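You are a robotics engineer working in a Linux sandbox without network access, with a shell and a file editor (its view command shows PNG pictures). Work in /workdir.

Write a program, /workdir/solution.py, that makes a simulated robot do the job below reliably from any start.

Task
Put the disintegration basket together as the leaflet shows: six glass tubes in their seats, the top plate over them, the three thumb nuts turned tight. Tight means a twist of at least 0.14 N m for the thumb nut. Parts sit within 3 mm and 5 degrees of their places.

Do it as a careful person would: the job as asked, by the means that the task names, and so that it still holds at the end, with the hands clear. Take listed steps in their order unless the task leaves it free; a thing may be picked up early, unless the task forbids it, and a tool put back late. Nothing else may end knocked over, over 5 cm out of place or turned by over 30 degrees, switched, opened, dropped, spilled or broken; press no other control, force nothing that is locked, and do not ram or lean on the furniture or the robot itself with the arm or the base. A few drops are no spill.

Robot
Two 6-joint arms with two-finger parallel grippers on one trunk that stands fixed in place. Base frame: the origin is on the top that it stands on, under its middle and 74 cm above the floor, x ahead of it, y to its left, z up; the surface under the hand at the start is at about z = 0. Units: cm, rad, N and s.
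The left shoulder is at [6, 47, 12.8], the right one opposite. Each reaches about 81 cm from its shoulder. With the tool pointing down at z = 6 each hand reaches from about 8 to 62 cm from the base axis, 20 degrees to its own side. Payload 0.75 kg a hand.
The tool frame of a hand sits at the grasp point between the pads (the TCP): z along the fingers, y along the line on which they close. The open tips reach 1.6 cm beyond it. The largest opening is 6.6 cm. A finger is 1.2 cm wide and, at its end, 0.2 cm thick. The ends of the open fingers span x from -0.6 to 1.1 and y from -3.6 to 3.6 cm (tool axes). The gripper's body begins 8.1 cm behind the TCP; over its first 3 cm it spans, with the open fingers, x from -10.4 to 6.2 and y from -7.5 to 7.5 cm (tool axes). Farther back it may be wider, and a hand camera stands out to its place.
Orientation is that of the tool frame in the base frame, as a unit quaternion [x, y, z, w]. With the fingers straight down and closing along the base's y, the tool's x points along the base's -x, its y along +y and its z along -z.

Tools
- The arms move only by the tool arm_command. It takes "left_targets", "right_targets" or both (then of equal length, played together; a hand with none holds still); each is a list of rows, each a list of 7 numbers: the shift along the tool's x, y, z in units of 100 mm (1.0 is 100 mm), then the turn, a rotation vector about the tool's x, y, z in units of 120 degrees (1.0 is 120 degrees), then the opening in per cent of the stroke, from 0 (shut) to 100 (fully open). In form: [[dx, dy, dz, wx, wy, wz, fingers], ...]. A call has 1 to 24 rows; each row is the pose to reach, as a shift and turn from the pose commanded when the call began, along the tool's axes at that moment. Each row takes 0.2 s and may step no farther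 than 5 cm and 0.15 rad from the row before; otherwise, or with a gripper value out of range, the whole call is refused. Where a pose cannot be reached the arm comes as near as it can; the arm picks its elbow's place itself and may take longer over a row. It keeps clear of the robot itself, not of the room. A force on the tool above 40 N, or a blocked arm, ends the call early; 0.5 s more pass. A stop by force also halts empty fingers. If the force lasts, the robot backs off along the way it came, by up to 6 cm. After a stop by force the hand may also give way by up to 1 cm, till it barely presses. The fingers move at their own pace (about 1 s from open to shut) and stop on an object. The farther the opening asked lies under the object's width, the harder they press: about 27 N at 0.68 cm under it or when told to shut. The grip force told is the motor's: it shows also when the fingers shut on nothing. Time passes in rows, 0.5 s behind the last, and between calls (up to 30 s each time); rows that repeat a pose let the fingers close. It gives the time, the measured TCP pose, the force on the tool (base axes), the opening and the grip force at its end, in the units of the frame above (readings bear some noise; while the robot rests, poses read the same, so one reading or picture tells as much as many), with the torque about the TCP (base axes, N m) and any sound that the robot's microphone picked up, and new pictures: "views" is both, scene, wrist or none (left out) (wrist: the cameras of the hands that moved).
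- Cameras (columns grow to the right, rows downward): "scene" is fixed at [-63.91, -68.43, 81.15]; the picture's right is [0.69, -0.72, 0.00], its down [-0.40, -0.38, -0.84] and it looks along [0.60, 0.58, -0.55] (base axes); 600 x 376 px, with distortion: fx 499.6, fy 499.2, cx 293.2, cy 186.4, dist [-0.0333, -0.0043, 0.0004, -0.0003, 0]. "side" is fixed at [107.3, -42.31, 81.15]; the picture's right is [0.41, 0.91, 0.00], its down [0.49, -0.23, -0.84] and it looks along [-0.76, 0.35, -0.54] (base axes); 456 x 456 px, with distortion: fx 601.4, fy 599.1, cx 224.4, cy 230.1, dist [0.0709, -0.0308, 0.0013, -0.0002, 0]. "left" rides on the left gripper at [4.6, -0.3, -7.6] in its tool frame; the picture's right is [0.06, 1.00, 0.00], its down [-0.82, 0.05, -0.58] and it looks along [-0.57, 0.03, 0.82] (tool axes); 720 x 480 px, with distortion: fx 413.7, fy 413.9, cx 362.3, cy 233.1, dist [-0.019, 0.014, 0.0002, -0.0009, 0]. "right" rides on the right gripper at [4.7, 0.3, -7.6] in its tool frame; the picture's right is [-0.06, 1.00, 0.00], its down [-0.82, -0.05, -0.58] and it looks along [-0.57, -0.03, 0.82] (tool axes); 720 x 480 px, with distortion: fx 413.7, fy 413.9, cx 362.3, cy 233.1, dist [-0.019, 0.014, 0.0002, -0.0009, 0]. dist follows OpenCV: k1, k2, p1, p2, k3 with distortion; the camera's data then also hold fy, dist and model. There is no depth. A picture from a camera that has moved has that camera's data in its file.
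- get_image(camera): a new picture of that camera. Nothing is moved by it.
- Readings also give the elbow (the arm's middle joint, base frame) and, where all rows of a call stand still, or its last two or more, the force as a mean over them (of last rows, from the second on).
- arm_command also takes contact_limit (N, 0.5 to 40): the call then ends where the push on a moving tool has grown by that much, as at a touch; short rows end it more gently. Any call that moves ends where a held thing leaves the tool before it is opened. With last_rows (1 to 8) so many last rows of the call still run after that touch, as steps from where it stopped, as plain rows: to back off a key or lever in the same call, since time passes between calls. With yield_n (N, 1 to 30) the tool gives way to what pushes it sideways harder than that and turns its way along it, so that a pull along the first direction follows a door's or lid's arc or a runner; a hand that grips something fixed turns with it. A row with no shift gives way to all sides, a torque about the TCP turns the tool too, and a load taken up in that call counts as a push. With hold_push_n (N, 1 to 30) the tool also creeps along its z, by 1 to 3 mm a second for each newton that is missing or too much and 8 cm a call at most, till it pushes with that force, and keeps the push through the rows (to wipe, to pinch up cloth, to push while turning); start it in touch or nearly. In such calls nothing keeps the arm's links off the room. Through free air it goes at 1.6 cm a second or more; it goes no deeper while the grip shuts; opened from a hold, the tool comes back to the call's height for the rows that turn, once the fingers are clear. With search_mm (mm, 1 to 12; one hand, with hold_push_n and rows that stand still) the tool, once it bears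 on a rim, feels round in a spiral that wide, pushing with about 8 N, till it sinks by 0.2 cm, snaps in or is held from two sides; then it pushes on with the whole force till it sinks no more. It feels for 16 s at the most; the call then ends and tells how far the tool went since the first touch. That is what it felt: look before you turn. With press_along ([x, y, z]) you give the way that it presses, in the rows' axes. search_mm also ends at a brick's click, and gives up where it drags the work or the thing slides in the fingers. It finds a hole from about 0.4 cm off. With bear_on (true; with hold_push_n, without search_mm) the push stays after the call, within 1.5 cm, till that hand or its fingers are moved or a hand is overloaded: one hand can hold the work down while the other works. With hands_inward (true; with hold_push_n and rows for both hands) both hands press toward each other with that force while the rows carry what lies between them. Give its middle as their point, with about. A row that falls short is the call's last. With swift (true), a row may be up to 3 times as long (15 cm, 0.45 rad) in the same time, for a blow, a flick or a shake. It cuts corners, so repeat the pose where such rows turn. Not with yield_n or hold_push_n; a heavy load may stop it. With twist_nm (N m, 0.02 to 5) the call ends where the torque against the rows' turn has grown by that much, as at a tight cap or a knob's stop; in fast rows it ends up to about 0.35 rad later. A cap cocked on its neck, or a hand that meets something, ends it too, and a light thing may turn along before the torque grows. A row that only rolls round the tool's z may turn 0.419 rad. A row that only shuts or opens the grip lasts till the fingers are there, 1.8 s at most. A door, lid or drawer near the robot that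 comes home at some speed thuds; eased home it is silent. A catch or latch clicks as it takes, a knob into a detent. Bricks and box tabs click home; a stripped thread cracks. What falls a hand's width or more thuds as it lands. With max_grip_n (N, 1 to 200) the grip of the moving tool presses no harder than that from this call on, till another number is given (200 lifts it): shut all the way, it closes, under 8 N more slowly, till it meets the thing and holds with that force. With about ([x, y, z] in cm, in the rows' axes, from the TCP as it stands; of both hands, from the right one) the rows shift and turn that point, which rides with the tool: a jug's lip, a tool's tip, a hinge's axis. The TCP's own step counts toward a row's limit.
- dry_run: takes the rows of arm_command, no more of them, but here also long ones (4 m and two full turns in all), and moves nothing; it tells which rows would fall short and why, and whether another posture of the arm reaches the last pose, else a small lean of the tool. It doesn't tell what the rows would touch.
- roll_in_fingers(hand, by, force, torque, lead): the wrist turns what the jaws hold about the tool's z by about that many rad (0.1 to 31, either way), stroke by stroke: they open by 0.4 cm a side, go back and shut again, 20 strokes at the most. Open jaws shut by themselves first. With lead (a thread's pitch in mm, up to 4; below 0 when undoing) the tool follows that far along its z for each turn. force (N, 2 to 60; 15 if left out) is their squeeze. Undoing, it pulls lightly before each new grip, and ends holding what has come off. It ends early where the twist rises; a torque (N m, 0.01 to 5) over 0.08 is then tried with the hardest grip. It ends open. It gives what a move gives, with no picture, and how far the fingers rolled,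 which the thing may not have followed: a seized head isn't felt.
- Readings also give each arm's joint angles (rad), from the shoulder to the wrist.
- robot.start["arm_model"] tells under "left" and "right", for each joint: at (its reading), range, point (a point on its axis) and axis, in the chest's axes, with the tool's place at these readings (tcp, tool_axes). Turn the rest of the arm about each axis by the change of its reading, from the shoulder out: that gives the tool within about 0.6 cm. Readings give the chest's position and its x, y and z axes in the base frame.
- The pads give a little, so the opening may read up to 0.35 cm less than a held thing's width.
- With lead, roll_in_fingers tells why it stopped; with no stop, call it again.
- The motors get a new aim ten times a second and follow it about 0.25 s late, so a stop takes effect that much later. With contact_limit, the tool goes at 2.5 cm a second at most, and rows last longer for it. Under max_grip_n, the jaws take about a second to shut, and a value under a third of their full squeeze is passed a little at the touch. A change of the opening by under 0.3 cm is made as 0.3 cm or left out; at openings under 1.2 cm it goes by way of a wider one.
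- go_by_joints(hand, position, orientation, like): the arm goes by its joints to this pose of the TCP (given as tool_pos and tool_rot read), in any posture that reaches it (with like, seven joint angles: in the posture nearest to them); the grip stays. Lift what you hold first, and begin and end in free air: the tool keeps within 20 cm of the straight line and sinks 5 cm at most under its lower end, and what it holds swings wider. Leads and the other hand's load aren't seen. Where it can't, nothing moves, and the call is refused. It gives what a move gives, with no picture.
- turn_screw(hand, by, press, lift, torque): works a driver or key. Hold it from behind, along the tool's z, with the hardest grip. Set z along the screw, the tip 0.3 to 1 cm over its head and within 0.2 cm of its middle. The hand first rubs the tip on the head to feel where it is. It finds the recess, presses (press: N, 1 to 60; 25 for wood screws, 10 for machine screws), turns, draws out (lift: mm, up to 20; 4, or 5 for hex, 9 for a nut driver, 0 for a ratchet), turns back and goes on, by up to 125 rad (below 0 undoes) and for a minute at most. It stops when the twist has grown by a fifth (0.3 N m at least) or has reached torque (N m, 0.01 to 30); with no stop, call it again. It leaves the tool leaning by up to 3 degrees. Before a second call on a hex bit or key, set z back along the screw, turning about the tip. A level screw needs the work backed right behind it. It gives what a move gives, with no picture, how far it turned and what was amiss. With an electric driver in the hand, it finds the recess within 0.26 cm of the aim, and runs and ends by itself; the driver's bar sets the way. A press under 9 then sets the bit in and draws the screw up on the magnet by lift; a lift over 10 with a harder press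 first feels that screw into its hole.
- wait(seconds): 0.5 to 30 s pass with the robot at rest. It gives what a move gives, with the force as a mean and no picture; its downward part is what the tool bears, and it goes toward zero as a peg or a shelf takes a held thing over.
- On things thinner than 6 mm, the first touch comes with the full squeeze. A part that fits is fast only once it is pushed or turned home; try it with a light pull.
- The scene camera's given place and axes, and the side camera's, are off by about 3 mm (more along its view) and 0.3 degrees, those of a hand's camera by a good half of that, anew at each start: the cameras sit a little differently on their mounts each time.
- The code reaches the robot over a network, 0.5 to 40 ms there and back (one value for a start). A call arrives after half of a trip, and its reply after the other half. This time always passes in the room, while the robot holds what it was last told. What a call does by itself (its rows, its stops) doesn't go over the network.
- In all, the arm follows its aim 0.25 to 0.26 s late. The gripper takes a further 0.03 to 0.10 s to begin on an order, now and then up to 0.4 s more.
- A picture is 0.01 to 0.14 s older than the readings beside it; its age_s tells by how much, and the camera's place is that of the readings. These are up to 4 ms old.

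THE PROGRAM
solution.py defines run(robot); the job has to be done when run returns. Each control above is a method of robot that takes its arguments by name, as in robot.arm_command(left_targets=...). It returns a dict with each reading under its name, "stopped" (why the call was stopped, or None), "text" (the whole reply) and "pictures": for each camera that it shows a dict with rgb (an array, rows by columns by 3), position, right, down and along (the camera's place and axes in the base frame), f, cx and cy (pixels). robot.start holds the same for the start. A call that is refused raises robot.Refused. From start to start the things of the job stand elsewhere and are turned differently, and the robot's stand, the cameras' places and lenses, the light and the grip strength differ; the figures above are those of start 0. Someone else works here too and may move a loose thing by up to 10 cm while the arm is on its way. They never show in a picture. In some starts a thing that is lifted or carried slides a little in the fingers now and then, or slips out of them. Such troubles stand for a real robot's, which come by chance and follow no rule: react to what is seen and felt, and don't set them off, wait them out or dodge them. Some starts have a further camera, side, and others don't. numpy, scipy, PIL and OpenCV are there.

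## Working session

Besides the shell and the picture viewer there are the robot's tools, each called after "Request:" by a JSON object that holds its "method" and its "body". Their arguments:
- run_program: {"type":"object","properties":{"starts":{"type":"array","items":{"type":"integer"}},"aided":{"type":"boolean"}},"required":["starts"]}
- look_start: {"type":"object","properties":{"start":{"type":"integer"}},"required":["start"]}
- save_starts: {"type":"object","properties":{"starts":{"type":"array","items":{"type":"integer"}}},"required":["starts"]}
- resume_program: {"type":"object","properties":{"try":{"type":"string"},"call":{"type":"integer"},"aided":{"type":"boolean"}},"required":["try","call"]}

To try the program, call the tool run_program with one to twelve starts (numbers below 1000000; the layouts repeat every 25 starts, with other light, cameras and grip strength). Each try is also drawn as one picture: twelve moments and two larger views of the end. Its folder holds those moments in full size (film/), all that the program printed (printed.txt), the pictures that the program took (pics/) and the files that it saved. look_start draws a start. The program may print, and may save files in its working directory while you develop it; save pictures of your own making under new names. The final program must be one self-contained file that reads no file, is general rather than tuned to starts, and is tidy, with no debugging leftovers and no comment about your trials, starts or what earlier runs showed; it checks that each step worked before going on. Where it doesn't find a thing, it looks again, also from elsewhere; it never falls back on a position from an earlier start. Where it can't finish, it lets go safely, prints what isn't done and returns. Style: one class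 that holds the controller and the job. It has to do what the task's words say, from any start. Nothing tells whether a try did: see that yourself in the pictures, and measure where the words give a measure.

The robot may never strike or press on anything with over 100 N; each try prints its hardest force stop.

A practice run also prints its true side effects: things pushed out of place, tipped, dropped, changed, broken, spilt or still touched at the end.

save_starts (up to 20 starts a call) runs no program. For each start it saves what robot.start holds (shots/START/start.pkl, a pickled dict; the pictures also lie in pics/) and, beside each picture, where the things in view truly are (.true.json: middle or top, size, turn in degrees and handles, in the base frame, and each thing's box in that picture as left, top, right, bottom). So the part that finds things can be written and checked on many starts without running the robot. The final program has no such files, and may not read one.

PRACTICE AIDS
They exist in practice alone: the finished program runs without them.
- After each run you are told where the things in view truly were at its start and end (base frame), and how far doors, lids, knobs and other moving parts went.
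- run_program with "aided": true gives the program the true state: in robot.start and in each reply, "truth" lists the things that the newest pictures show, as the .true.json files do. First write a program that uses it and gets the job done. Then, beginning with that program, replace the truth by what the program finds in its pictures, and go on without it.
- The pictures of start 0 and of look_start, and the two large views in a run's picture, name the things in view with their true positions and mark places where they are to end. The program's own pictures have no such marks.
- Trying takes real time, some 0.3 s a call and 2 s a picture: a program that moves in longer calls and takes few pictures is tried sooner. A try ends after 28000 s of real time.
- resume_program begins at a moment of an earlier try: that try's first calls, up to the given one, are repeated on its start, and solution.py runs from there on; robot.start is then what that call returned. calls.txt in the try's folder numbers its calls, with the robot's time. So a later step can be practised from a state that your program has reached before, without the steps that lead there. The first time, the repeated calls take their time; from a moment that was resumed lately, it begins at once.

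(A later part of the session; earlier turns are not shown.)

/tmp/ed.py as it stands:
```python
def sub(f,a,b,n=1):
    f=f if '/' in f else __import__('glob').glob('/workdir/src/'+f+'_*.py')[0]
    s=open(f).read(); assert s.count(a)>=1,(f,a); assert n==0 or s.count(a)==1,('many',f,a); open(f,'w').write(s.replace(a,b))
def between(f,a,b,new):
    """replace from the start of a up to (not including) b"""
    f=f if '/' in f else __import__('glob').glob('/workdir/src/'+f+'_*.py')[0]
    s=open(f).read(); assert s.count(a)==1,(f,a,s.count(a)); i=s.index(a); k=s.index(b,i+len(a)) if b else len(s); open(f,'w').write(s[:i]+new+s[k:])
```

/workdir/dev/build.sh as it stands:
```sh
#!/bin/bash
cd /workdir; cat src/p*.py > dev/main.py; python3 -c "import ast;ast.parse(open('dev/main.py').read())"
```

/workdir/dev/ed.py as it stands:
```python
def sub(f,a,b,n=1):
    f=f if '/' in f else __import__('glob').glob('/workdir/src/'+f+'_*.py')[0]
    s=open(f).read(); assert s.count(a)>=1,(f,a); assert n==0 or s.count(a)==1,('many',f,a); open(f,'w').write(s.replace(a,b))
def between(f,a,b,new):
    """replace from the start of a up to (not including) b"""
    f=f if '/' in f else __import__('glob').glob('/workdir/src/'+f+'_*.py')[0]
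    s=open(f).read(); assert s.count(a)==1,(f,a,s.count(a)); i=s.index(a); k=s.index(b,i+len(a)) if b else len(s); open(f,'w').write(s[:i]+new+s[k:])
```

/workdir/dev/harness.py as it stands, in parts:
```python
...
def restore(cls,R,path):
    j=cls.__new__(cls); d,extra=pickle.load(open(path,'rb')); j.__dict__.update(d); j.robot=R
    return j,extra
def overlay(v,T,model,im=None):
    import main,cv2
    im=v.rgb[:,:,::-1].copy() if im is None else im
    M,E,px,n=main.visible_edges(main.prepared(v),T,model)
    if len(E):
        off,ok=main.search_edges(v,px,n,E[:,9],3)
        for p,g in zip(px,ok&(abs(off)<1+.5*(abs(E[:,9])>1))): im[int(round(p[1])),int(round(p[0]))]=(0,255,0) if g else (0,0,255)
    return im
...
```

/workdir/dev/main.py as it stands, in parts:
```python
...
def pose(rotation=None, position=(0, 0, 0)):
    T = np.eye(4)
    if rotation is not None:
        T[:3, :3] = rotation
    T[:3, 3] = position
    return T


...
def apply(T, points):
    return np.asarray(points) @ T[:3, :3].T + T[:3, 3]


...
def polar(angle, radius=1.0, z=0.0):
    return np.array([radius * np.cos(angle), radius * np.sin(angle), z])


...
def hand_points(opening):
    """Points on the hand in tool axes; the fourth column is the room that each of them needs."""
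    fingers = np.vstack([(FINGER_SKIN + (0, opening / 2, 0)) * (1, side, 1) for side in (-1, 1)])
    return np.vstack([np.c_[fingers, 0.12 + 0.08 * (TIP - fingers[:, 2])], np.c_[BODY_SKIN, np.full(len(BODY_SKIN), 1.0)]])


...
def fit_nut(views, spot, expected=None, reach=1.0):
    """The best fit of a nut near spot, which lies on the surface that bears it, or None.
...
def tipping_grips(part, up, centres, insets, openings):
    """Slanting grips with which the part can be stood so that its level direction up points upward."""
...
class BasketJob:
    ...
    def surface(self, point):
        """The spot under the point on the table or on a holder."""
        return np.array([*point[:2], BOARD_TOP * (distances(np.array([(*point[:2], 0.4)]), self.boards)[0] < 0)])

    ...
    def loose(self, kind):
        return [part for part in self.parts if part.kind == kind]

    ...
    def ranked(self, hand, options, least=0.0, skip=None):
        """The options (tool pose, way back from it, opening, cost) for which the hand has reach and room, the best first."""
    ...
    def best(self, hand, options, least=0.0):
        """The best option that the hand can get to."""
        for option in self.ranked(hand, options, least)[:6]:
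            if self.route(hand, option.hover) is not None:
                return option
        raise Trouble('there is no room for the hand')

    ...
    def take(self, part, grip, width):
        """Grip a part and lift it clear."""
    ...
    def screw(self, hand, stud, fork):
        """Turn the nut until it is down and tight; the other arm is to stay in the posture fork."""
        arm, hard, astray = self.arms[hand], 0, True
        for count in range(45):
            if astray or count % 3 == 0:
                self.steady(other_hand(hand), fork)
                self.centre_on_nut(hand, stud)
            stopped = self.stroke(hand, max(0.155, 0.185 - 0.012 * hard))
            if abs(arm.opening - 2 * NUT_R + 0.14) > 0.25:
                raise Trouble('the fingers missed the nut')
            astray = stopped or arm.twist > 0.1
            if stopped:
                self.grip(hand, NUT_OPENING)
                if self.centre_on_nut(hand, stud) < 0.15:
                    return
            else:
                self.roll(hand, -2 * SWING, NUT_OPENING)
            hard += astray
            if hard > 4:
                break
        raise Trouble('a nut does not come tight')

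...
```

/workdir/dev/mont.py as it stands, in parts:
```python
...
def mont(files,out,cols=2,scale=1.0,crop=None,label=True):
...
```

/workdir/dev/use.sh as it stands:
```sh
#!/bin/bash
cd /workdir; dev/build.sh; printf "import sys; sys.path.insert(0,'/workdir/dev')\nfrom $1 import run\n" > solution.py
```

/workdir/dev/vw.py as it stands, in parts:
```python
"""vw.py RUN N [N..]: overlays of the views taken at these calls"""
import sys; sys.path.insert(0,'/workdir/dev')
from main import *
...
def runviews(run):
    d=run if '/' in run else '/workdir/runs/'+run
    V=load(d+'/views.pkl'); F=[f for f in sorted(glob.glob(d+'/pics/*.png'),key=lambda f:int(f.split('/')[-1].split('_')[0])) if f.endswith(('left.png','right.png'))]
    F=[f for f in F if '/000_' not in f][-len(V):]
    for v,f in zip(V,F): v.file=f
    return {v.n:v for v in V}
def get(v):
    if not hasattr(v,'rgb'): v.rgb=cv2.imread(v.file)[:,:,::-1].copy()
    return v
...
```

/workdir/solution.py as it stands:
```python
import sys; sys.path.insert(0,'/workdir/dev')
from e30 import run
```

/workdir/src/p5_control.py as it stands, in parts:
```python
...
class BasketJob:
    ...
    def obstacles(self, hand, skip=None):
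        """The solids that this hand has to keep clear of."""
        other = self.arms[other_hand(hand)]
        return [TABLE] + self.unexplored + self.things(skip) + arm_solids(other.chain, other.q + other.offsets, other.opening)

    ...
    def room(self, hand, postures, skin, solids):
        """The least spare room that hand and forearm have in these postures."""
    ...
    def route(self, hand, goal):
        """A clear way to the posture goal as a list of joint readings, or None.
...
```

```bash
cd /workdir; cat > /tmp/e.py <<'EOF'
import sys; sys.path.insert(0,'/workdir/dev')
from ed import *
sub('p8','max(0.155, 0.185 - 0.012 * hard)','max(0.16, 0.21 - 0.015 * hard)')
sub('p8','arm.twist > 0.1\n','arm.twist > 0.125\n')
EOF
python3 /tmp/e.py; dev/build.sh; cat dev/vw.py; ls runs/031_start6; sed -n 214,260p src/p4_finding.py; cat src/p2*.py | sed -n 1,118p
```

```text
"""vw.py RUN N [N..]: overlays of the views taken at these calls"""
import sys; sys.path.insert(0,'/workdir/dev')
from main import *
from harness import *
import glob,mont
np.set_printoptions(precision=2,suppress=True,linewidth=200)
def runviews(run):
    d=run if '/' in run else '/workdir/runs/'+run
    V=load(d+'/views.pkl'); F=[f for f in sorted(glob.glob(d+'/pics/*.png'),key=lambda f:int(f.split('/')[-1].split('_')[0])) if f.endswith(('left.png','right.png'))]
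    F=[f for f in F if '/000_' not in f][-len(V):]
    for v,f in zip(V,F): v.file=f
    return {v.n:v for v in V}
def get(v):
    if not hasattr(v,'rgb'): v.rgb=cv2.imread(v.file)[:,:,::-1].copy()
    return v
if __name__=='__main__':
    V=runviews(sys.argv[1]); ims=[]; raw='raw' in sys.argv
    for n in sys.argv[2:]:
        if n=='raw': continue
        v=get(V[int(n)]); im=v.rgb[:,:,::-1].copy()
        if v.load and not raw: overlay(v,v.tool@v.load.held,model_of(v.load),im)
        if v.basket and not raw: overlay(beside(v,v.load) if v.load else v,v.basket.pose,model_of(v.basket),im)
        cv2.putText(im,n,(4,16),0,.6,(0,255,255),2); ims.append(im)
    mont.mont(ims,'/workdir/v/a.png',2 if len(ims)>1 else 1,1.0 if len(ims)>1 else 1.8)
calls.txt
ck_391.pkl
ck_522.pkl
ck_578.pkl
ck_634.pkl
film
film.png
log.pkl
pics
printed.txt
solution.py
trace.txt
views.pkl
def collar_glint(views, T):
    """How much the brightness varies round the collar of a nut on its side, if that is where the collar is."""
    glints = [0.0]
    for view in views:
        eye = apply(inv(T), view.pose[:3, 3])
        E = rim_edges(0.15 * Z, COLLAR_R, 48)
        E = E[(near_side(E, eye) > 0.4) & ~behind(E, eye, 0 * Z, NUT_R + 0.1, COLLAR_H, NUT_H)]
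        if len(E) > 8:
            brightness = sample(view.layers, project(view, apply(T, E[:, :3])))[:, 0]
            glints.append(np.log((np.percentile(brightness, 90) + 20) / (np.percentile(brightness, 25) + 20)))
    return max(glints)


def fit_nut(views, spot, expected=None, reach=1.0):
    """The best fit of a nut near spot, which lies on the surface that bears it, or None.

    The nut may be upright, upside down or on its side; expected is the likely direction of its axis.
    """
    shifts = square_grid(reach, 0.07)
    fits = []
    for T in (axis_pose(spot, Z), axis_pose(spot + NUT_H * Z, -Z)):
        start = shifted(T, shifts[slide_model(views[:1], T, nut_edges, shifts).argmax()])
        fits.append(fit_together(views, start, nut_edges, (6, 4, 3, 2), [0.01, 0.01, 0.001, 0.3, 0.3, 0.3]))
    flat = fits[0] if fits[0].score > fits[1].score + 0.1 else fits[1]
    if flat.score > 0.75:
        return flat
    middle = (COLLAR_H + NUT_H) / 2
    lying = [axis_pose(spot + NUT_R * Z - polar(a, middle), polar(a)) for a in np.radians(np.arange(0, 180, 10))]
    merits = np.array([slide_model(views, T, knurl_edges, shifts) + slide_model(views, T, nut_edges, shifts) / 2 for T in lying])
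    k, n = np.unravel_index(merits.argmax(), merits.shape)
    fits = [fit_together(views, shifted(lying[k], shifts[n]) @ flip, nut_edges, (5, 3, 2), [0.05, 0.05, 0.001, 0.1, 0.1, 0.1])
            for flip in (np.eye(4), pose(turn(np.pi * X), 2 * middle * Z))]
    side = max(fits, key=lambda fit: fit.score + 0.5 * collar_glint(views, fit.pose)
               + (0 if expected is None else fit.pose[:3, 2] @ expected))
    return max((fit for fit in (flat, side) if fit.score > 0.55), key=lambda fit: fit.score, default=None)


def tube_in_seat(view, basket, seat):
    """How clearly the view shows the mouth of a tube that stands in this seat, from 0 to 1."""
    top = seat_pose(basket, seat) @ pose(None, TUBE_L * Z)
    fit = locate(view, [top], lambda eye: mouth_edges(0 * Z, eye, 40), square_grid(0.2, 0.05), (0.01, 0.01, 0.001, 0.2, 0.2, 0.2))
    return fit.score * (fit.count > 30 and norm(difference(fit.pose, top)[3:]) < 0.45)


def nut_on_stud(view, basket, stud):
    """The fit of a nut on this stud, at any height of its thread."""
    return locate(view, [stud_pose(basket, stud)], nut_edges, np.outer(np.arange(0, 0.7, 0.05), Z), (0.02, 0.02, 0.001, 0.03, 0.03, 0.2))

# ------------------------------------------------------------------------------------- space
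# A solid is a row: the inverse of its pose (12 numbers), its half sizes, and 1 if it is round about z.

def block(T, low, high, round_=False):
    low, high = np.asarray(low, float), np.asarray(high, float)
    return np.r_[inv(T @ pose(None, (low + high) / 2))[:3].ravel(), (high - low) / 2, round_]


def cylinder(T, radius, low, high):
    return block(T, (-radius, -radius, low), (radius, radius, high), True)


def rod(a, b, radius):
    return cylinder(axis_pose(a, np.subtract(b, a)), radius, -radius / 2, norm(np.subtract(b, a)) + radius / 2)


def distances(points, solids):
    """The signed distance from each point to the nearest solid."""
    nearest = np.full(len(points), 99.0)
    low, high = points.min(0), points.max(0)
    for solid in solids:
        M, half = solid[:12].reshape(3, 4), solid[12:15]
        centre = -M[:, 3] @ M[:, :3]
        if (np.maximum(low - centre, centre - high) - np.abs(M[:, :3].T) @ half).max() > 6:
            continue
        p = np.abs(points @ M[:, :3].T + M[:, 3])
        gaps = np.c_[np.hypot(p[:, 0], p[:, 1]) - half[0], p[:, 2] - half[2]] if solid[15] else p - half
        outside = np.maximum(gaps, 0)
        nearest = np.minimum(nearest, np.sqrt((outside * outside).sum(1)) + np.minimum(gaps.max(1), 0))
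    return nearest


def box_surface(low, high, spacing):
    grid = np.array(list(itertools.product(*(np.linspace(a, b, int((b - a) / spacing) + 2) for a, b in zip(low, high)))))
    return grid[(np.isclose(grid, low) | np.isclose(grid, high)).any(1)]


def cylinder_surface(radius, low, high, spacing=1.2):
    return np.array([polar(a, radius, z) for z in np.linspace(low, high, int((high - low) / spacing) + 2)
                     for a in np.linspace(0, 2 * np.pi, max(6, int(6.3 * radius / spacing)), endpoint=False)])


# The hand in tool axes. A finger is a row of sections (z, least and most x, inner and outer y).
FINGER_SECTIONS = np.array([(TIP, -0.15, 0.85, 0.0, 0.25), (-2.0, -1.5, 1.65, 0.3, 1.7), (-4.0, -2.8, 2.6, 0.45, 2.7),
                            (-5.5, -2.9, 2.8, 0.6, 2.8), (-7.5, -2.1, 2.1, 0.6, 2.8)])
HAND_BLOCKS = (((-3.2, -7.5, -11), (2.6, 7.5, -7.4)), ((2.6, -1.2, -10), (6.2, 1.2, -7.2)),
               ((-12, -2.6, -14), (-3.2, 2.6, -8.6)), ((-4, -4, -23), (4, 4, -11)))


def finger_points(sections):
    """Points round one finger, its pad at y = 0."""
    return np.array([(x, y, z) for z, x0, x1, y0, y1 in sections for x in (x0, (x0 + x1) / 2, x1) for y in (y0, y1)])


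FINE_SECTIONS = np.array([np.interp([-TIP, -1.1, -0.6, 0.0, 0.7, 1.4, 2.1, 3.0, 4.0, 5.5, 7.4], -FINGER_SECTIONS[:, 0], column)
                          for column in FINGER_SECTIONS.T]).T
FINGER_HULL, FINGER_SKIN = finger_points(FINGER_SECTIONS), finger_points(FINE_SECTIONS)
BODY_SKIN = np.vstack([box_surface(low, high, 2.4) for low, high in HAND_BLOCKS])


def hand_points(opening):
    """Points on the hand in tool axes; the fourth column is the room that each of them needs."""
    fingers = np.vstack([(FINGER_SKIN + (0, opening / 2, 0)) * (1, side, 1) for side in (-1, 1)])
    return np.vstack([np.c_[fingers, 0.12 + 0.08 * (TIP - fingers[:, 2])], np.c_[BODY_SKIN, np.full(len(BODY_SKIN), 1.0)]])


def arm_solids(chain, q, opening):
    T, _, points = forward(chain, q)
    fingers = [block(T, (x0, -y1 - opening / 2, b[0]), (x1, y1 + opening / 2, a[0]))
               for a, b in zip(FINE_SECTIONS, FINE_SECTIONS[1:]) for _, x0, x1, _, y1 in [(a + b) / 2]]
    return (fingers + [block(T, low, high) for low, high in HAND_BLOCKS]
            + [rod(points[1], points[2], 6.0), rod(points[2], points[4], 4.0)])


TABLE = block(pose(), (-200, -200, -20), (200, 200, 0))
MAST = [cylinder(pose(), 5.5, 0, 12.5), rod((0, 0, 11), (-16, 0, 55), 3.0)]
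LEAFLET_WIDTH, LEAFLET_LENGTH, LEAFLET_LEAN = 42.0, 30.5, np.radians(30)


def leaflet_face(foot):
    """The pose of the leaflet's face (z up along it) from that of the middle of its lower edge."""
    return foot @ pose(turn(LEAFLET_LEAN * Y))


def leaflet_solids(foot, width=LEAFLET_WIDTH):
    return [block(leaflet_face(foot), (-0.3, -width / 2, 0), (12, width / 2, LEAFLET_LENGTH))]


def seat_pose(basket, seat):
    return basket.pose @ pose(None, polar(SEAT_ANGLES[seat], SEAT_RING, SEAT_FLOOR))


def stud_pose(basket, stud):
    """The pose of a nut that is screwed home on this stud."""
    return basket.pose @ pose(None, polar(POST_ANGLES[stud], POST_RING, SHOULDER + PLATE_TOP))


def part_solids(part):
    T = part.pose
    if part.kind == 'tube':
        return [cylinder(T, TUBE_R, 0, TUBE_L)]
    if part.kind == 'nut':
        return [cylinder(T, NUT_R, 0, NUT_H)]
    if part.kind == 'plate':
        return [cylinder(T, DISC_R, 0, PLATE_TOP), cylinder(T, STEM_R, 0, STEM_TOP)]
    posts = [T @ pose(None, polar(a, POST_RING)) for a in POST_ANGLES]
    solids = [cylinder(T, DISC_R, 0, FRAME_TOP)] + [cylinder(P, *post) for P in posts for post in ((POST_R, 0, SHOULDER), (STUD_R, 0, POST_TOP))]
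    solids += [cylinder(seat_pose(part, seat), TUBE_R, 0, TUBE_L) for seat in part.filled]
    solids += [cylinder(stud_pose(part, stud), NUT_R, 0, NUT_H + 0.5 * (stud not in part.tight)) for stud in part.nuts]
    return solids + (part_solids(Record(kind='plate', pose=shifted(T, SHOULDER * Z))) if part.capped else [])


PART_SKIN = {'tube': cylinder_surface(TUBE_R, 0, TUBE_L),
             'nut': np.vstack([cylinder_surface(COLLAR_R, 0, 0.1, 0.5), cylinder_surface(NUT_R, COLLAR_H, NUT_H, 0.5)]),
             'plate': np.vstack([cylinder_surface(r, 0, PLATE_TOP, 0.9) for r in (DISC_R, 3.0, 1.5)]),
             'basket': np.vstack([cylinder_surface(r, 0, FRAME_TOP) for r in (DISC_R, 2.5)]
                                 + [cylinder_surface(POST_R, 2, POST_TOP, 2.0) + polar(a, POST_RING) for a in POST_ANGLES])}
```

```bash
cd /workdir; cat > dev/d1.py <<'EOF'
import sys; sys.path.insert(0,'/workdir/dev')
from vw import *
V=runviews('031_start6'); print([n for n in V if 520<n<530 or 578<n<586])
j,_=restore(BasketJob,None,'/workdir/runs/031_start6/ck_522.pkl')
for p in j.parts: print(p.kind,p.pose[:3,3])
nut=max(j.loose('nut'),key=lambda n:n.merit); spot=j.surface(apply(nut.pose,.8*Z))
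views=[get(V[n]) for n in V if 522<n<=528]
fit=fit_nut(views,spot); print(fit.pose,fit.score)
nut.pose=fit.pose
ups=[polar(a) for a in np.radians(np.arange(0,360,20))] if nut.pose[2,2]<-0.9 else [Z]
grips=[g for up in ups for g in tipping_grips(nut,up,[0.8],(0.45,0.25),(3.4,2.8))]
print(len(grips)); R=j.ranked('right',grips,-5); print(len(R))
for g in R[:8]: print(g.pose[:3,2],g.cost,j.room('right',[g.q,g.hover],hand_points(g.opening),j.obstacles('right')), j.route('right',g.hover) is not None)
ims=[overlay(v,fit.pose,nut_edges) for v in views]; mont.mont(ims,'/workdir/v/a.png',2,1.0)
EOF
python3 dev/d1.py
```

```text
[521, 524, 526, 528, 580, 582, 584]
basket [17.59  2.69  0.  ]
nut [  5.12 -31.25   0.  ]
nut [ 14.62 -36.5    0.  ]
[[  0.28  -0.96  -0.     5.26]
 [ -0.96  -0.28   0.   -30.86]
 [ -0.    -0.    -1.     1.22]
 [  0.     0.     0.     1.  ]] 0.8441619585687382
1296
572
[ 0.67 -0.45 -0.59] 1.9376783681500849 -0.24532276101699502 True
[ 0.78 -0.19 -0.59] 1.994440600868014 -0.2547370322959601 True
[ 0.67 -0.45 -0.59] 2.117678368150085 -0.24532276101699502 True
[ 0.8   0.09 -0.59] 2.1725121042876046 -0.2662348870727893 True
[ 0.78 -0.19 -0.59] 2.174440600868014 -0.2547370322959601 True
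[ 0.8   0.09 -0.59] 2.3525121042876047 -0.2662348870727893 True
[ 0.67 -0.45 -0.59] 2.8144700705042736 -0.3632880769212008 True
[ 0.78 -0.19 -0.59] 2.871239936339282 -0.37256145483223335 True
```

View /workdir/v/a.png

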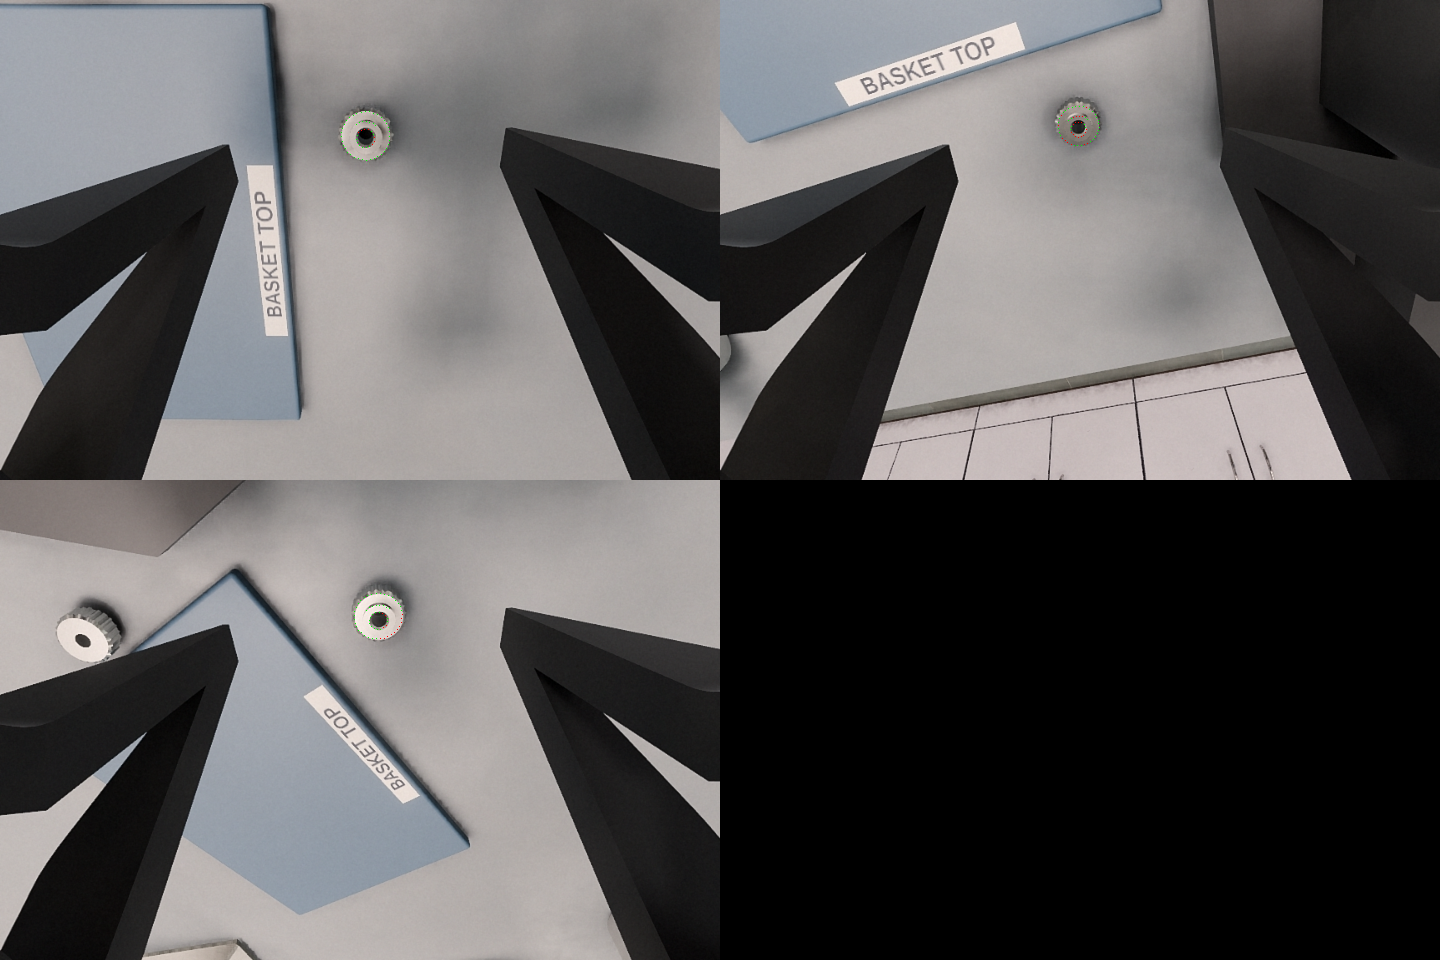

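```bash
cd /workdir; cat > /tmp/e.py <<'EOF'
import sys; sys.path.insert(0,'/workdir/dev')
from ed import *
between('p8',"        ups = [polar(a) for a in np.radians(np.arange(0, 360, 20))]","        self.take(nut, self.best(hand, grips), 2 * NUT_R - 0.14)\n        self.set_down",
'''        if nut.pose[2, 2] < -0.9:
            grips = [grip for a in ALL_ROUND for grip in tipping_grips(nut, polar(a), [0.35], [0.45], (3.4, 2.8))]
        else:
            grips = tipping_grips(nut, Z, (0.8, 0.95), (0.45, 0.3), (3.4, 2.8))
''')
EOF
python3 /tmp/e.py; sed -i 's/^ups=.*//; s/^grips=.*/grips=[g for a in ALL_ROUND for g in tipping_grips(nut,polar(a),[.35],[.45],(3.4,2.8))]/' dev/d1.py; dev/use.sh e30; python3 dev/d1.py | tail -9; echo /workdir/runs/031_start6/ck_522.pkl > dev/ck.txt
```

```text
442
[ 0.58 -0.56 -0.59] 0.4780439117049642 0.09021420246094536 True
[ 0.78 -0.19 -0.59] 0.6153593379418263 0.07742476225225303 True
[ 0.71 -0.39 -0.59] 0.6376947373123636 0.0846400265880991 True
[ 0.58 -0.56 -0.59] 0.6580439117049641 0.09021420246094536 True
[ 0.78 -0.19 -0.59] 0.7953593379418262 0.07742476225225303 True
[ 0.81  0.02 -0.59] 0.8109783790120617 0.06905224525561593 True
[ 0.71 -0.39 -0.59] 0.8176947373123635 0.0846400265880991 True
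[ 0.81  0.02 -0.59] 0.9909783790120616 0.06905224525561593 True
```

Request:
{"method": "resume_program", "body": {"try": "runs/031_start6", "call": 522, "aided": true}}

```text
start 6: the program ran to its end; ended at 892 s after 143 calls; force stops 0; side effects: none; picture: runs/032_start6/film.png
truly, at the start (base frame, cm): basket frame middle [15.1, 5.2, 4.6], turned -17.0 degrees; basket tube middle [4.3, 26.8, 3.9], turned -127.0 degrees; basket tube middle [3.4, 17.7, 1.2], turned 90.0 degrees; basket tube middle [13.1, 18.0, 4.7], turned -93.0 degrees; basket tube middle [18.1, 36.4, 1.2], turned -4.0 degrees; basket tube middle [17.2, 22.4, 4.7], turned -117.0 degrees; basket tube middle [18.7, 17.7, 4.7], turned -93.0 degrees; basket top plate middle [13.8, -18.8, 3.2], turned -60.0 degrees; thumb nut middle [5.3, -30.6, 0.6], turned -127.0 degrees; thumb nut middle [14.9, -36.4, 0.6], turned 82.0 degrees; thumb nut middle [19.4, -32.6, 1.4], turned -87.0 degrees; basket leaflet middle [43.8, 1.8, 13.3], turned -108.0 degrees; top plate holder middle [15.0, -25.5, 0.4], turned -90.0 degrees; basket tube holder middle [15.4, 23.7, 1.0], turned -93.0 degrees
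truly, at the end (base frame, cm): basket frame middle [17.7, 2.9, 4.6], turned -27.0 degrees; basket tube middle [20.3, 1.6, 4.3], turned -139.0 degrees; basket tube middle [17.6, 5.8, 4.3], turned 166.0 degrees; basket tube middle [15.2, 4.2, 4.3], turned -134.0 degrees; basket tube middle [15.3, 1.3, 4.3], turned -50.0 degrees; basket tube middle [17.9, 0.0, 4.3], turned -52.0 degrees; basket tube middle [20.1, 4.5, 4.3], turned -135.0 degrees; basket top plate middle [17.7, 2.9, 9.9], turned -27.0 degrees; thumb nut middle [0.9, -27.0, 1.0], turned 0.0 degrees; thumb nut middle [14.9, -36.4, 0.6], turned 82.0 degrees; thumb nut middle [19.9, -0.4, 8.8], turned -42.0 degrees; top plate holder middle [15.0, -25.5, 0.4], turned -90.0 degrees; basket tube holder middle [15.4, 23.7, 1.0], turned -93.0 degrees; basket leaflet middle [43.8, 1.8, 13.3], turned -108.0 degrees
Looking again: there is no room for the hand
END (6, True, {1}, {1}) troubles 3 calls 143 sim 892 real 184 cpu 17
```

```bash
cd /workdir; cut -c1-220 runs/032_start6/trace.txt | tail -40; cat > dev/d1.py <<'EOF'
import sys; sys.path.insert(0,'/workdir/dev')
from vw import *
run,ck,hi=sys.argv[1],int(sys.argv[2]),int(sys.argv[3])
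V=runviews(run); print([n for n in V if ck<n<=hi])
j,_=restore(BasketJob,None,f'/workdir/runs/{run}/ck_{ck}.pkl')
for p in j.parts: print(p.kind,p.pose[:3,3])
nut=max(j.loose('nut'),key=lambda n:n.merit); spot=j.surface(apply(nut.pose,.8*Z))
views=[get(V[n]) for n in V if ck<n<=hi]
fit=fit_nut(views,spot,nut.expected); print(fit.pose,fit.score)
nut.pose=fit.pose
grips=tipping_grips(nut,Z,(.8,.95),(.45,.3),(3.4,2.8))
print(len(grips)); R=j.ranked('right',grips,-5); print(len(R))
for g in R[:8]: print(g.pose[:3,2],g.cost,j.room('right',[g.q,g.hover],hand_points(g.opening),j.obstacles('right')), j.route('right',g.hover) is not None)
ims=[overlay(v,fit.pose,nut_edges) for v in views]; mont.mont(ims,'/workdir/v/a.png',2,1.0)
EOF
ls runs/032_start6
```

```text
[522 0s] STEP 16 [0, 1, 2, 3, 4, 5] True {1} {1} cpu 1
[528 685s]  take nut z [ 0.58 -0.56 -0.59] o 3.4 c 0.1
[531 693s]   see nut [  4.99 -30.46   1.26] d [ 0.   -0.24  0.38 -0.  ] 0.74/73 err [-0.31  0.15  0.06] t180
[537 698s]   grip right 0.00 -> 1.85 [  4.43 -29.95   1.82]
[539 700s]   held nut [-0.23 -0.03  1.3 ] [0.78 0.   0.62] 0.93 err [ 0.05 -0.15 -0.04] t180
[539 700s]  set_down
[542 708s]   held nut [-0.24 -0.02  1.32] [ 0.78 -0.    0.62] 1.00 err [ 0.   -0.22 -0.06] t87
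[544 711s]   press lag [-0.06 -0.03  0.02] F [-0.2  5.2  6.4]
[546 714s]   grip right 2.85 -> 2.86 [  0.92 -25.81   2.04]
[547 716s] STEP 17 [0, 1, 2, 3, 4, 5] True {1} {1} cpu 3
[553 730s] TROUBLE there is no room for the hand ['next_nut:1838', 'best:1569']
[553 730s]  recover
[554 734s] survey
[602 794s]   see basket [17.61  2.69  0.03] d [0.4  0.06 0.02 0.01] 0.87/279 err [-0.07 -0.22  0.01] t0
[603 798s]   found 8 [('b', 17.6, 2.7, 4.6, 1.0), ('n', 0.9, -27.8, 0.6, 0.3700000047683716), ('n', 14.8, -36.2, 0.6, 0.3400000035762787)]
[603 798s] STEP 18 [0, 1, 2, 3, 4, 5] True {1} {1} cpu 9
[609 811s] TROUBLE there is no room for the hand ['next_nut:1838', 'best:1569']
[609 811s]  recover
[610 815s] survey
[658 875s]   see basket [17.63  2.69  0.01] d [ 0.28  0.07  0.02 -0.03] 0.89/279 err [-0.06 -0.22 -0.02] t0
[659 879s]   found 8 [('b', 17.6, 2.7, 4.6, 1.0), ('n', 0.9, -27.6, 0.6, 0.3700000047683716), ('n', 14.6, -36.5, 0.6, 0.3499999940395355)]
[659 879s] STEP 19 [0, 1, 2, 3, 4, 5] True {1} {1} cpu 16
[665 892s] TROUBLE there is no room for the hand ['next_nut:1838', 'best:1569']
calls.txt
ck_522.pkl
ck_547.pkl
ck_603.pkl
ck_659.pkl
film
film.png
log.pkl
pics
printed.txt
solution.py
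trace.txt
views.pkl
```

```bash
cd /workdir; python3 dev/d1.py 032_start6 547 553
```

```text
[549, 551, 553]
basket [17.59  2.69  0.  ]
nut [  0.94 -26.44   0.86]
nut [ 14.62 -36.5    0.  ]
[[  1.    -0.     0.01   0.82]
 [  0.01   0.04  -1.   -26.63]
 [ -0.     1.     0.04   0.91]
 [  0.     0.     0.     1.  ]] 0.7631246148487527
144
8
[ 0.22  0.61 -0.76] 26.04964975645255 -4.955828520220841 True
[ 0.22  0.61 -0.76] 26.189863199732606 -4.955436944436528 True
[ 0.22  0.61 -0.76] 26.22964975645255 -4.955828520220841 True
[ 0.22  0.61 -0.76] 26.236945671352814 -4.9026431224772065 True
[ 0.22  0.61 -0.76] 26.35804947310161 -4.898426035654298 True
[ 0.22  0.61 -0.76] 26.369863199732606 -4.955436944436528 True
[ 0.22  0.61 -0.76] 26.416945671352817 -4.9026431224772065 True
[ 0.22  0.61 -0.76] 26.53804947310161 -4.898426035654298 True
```

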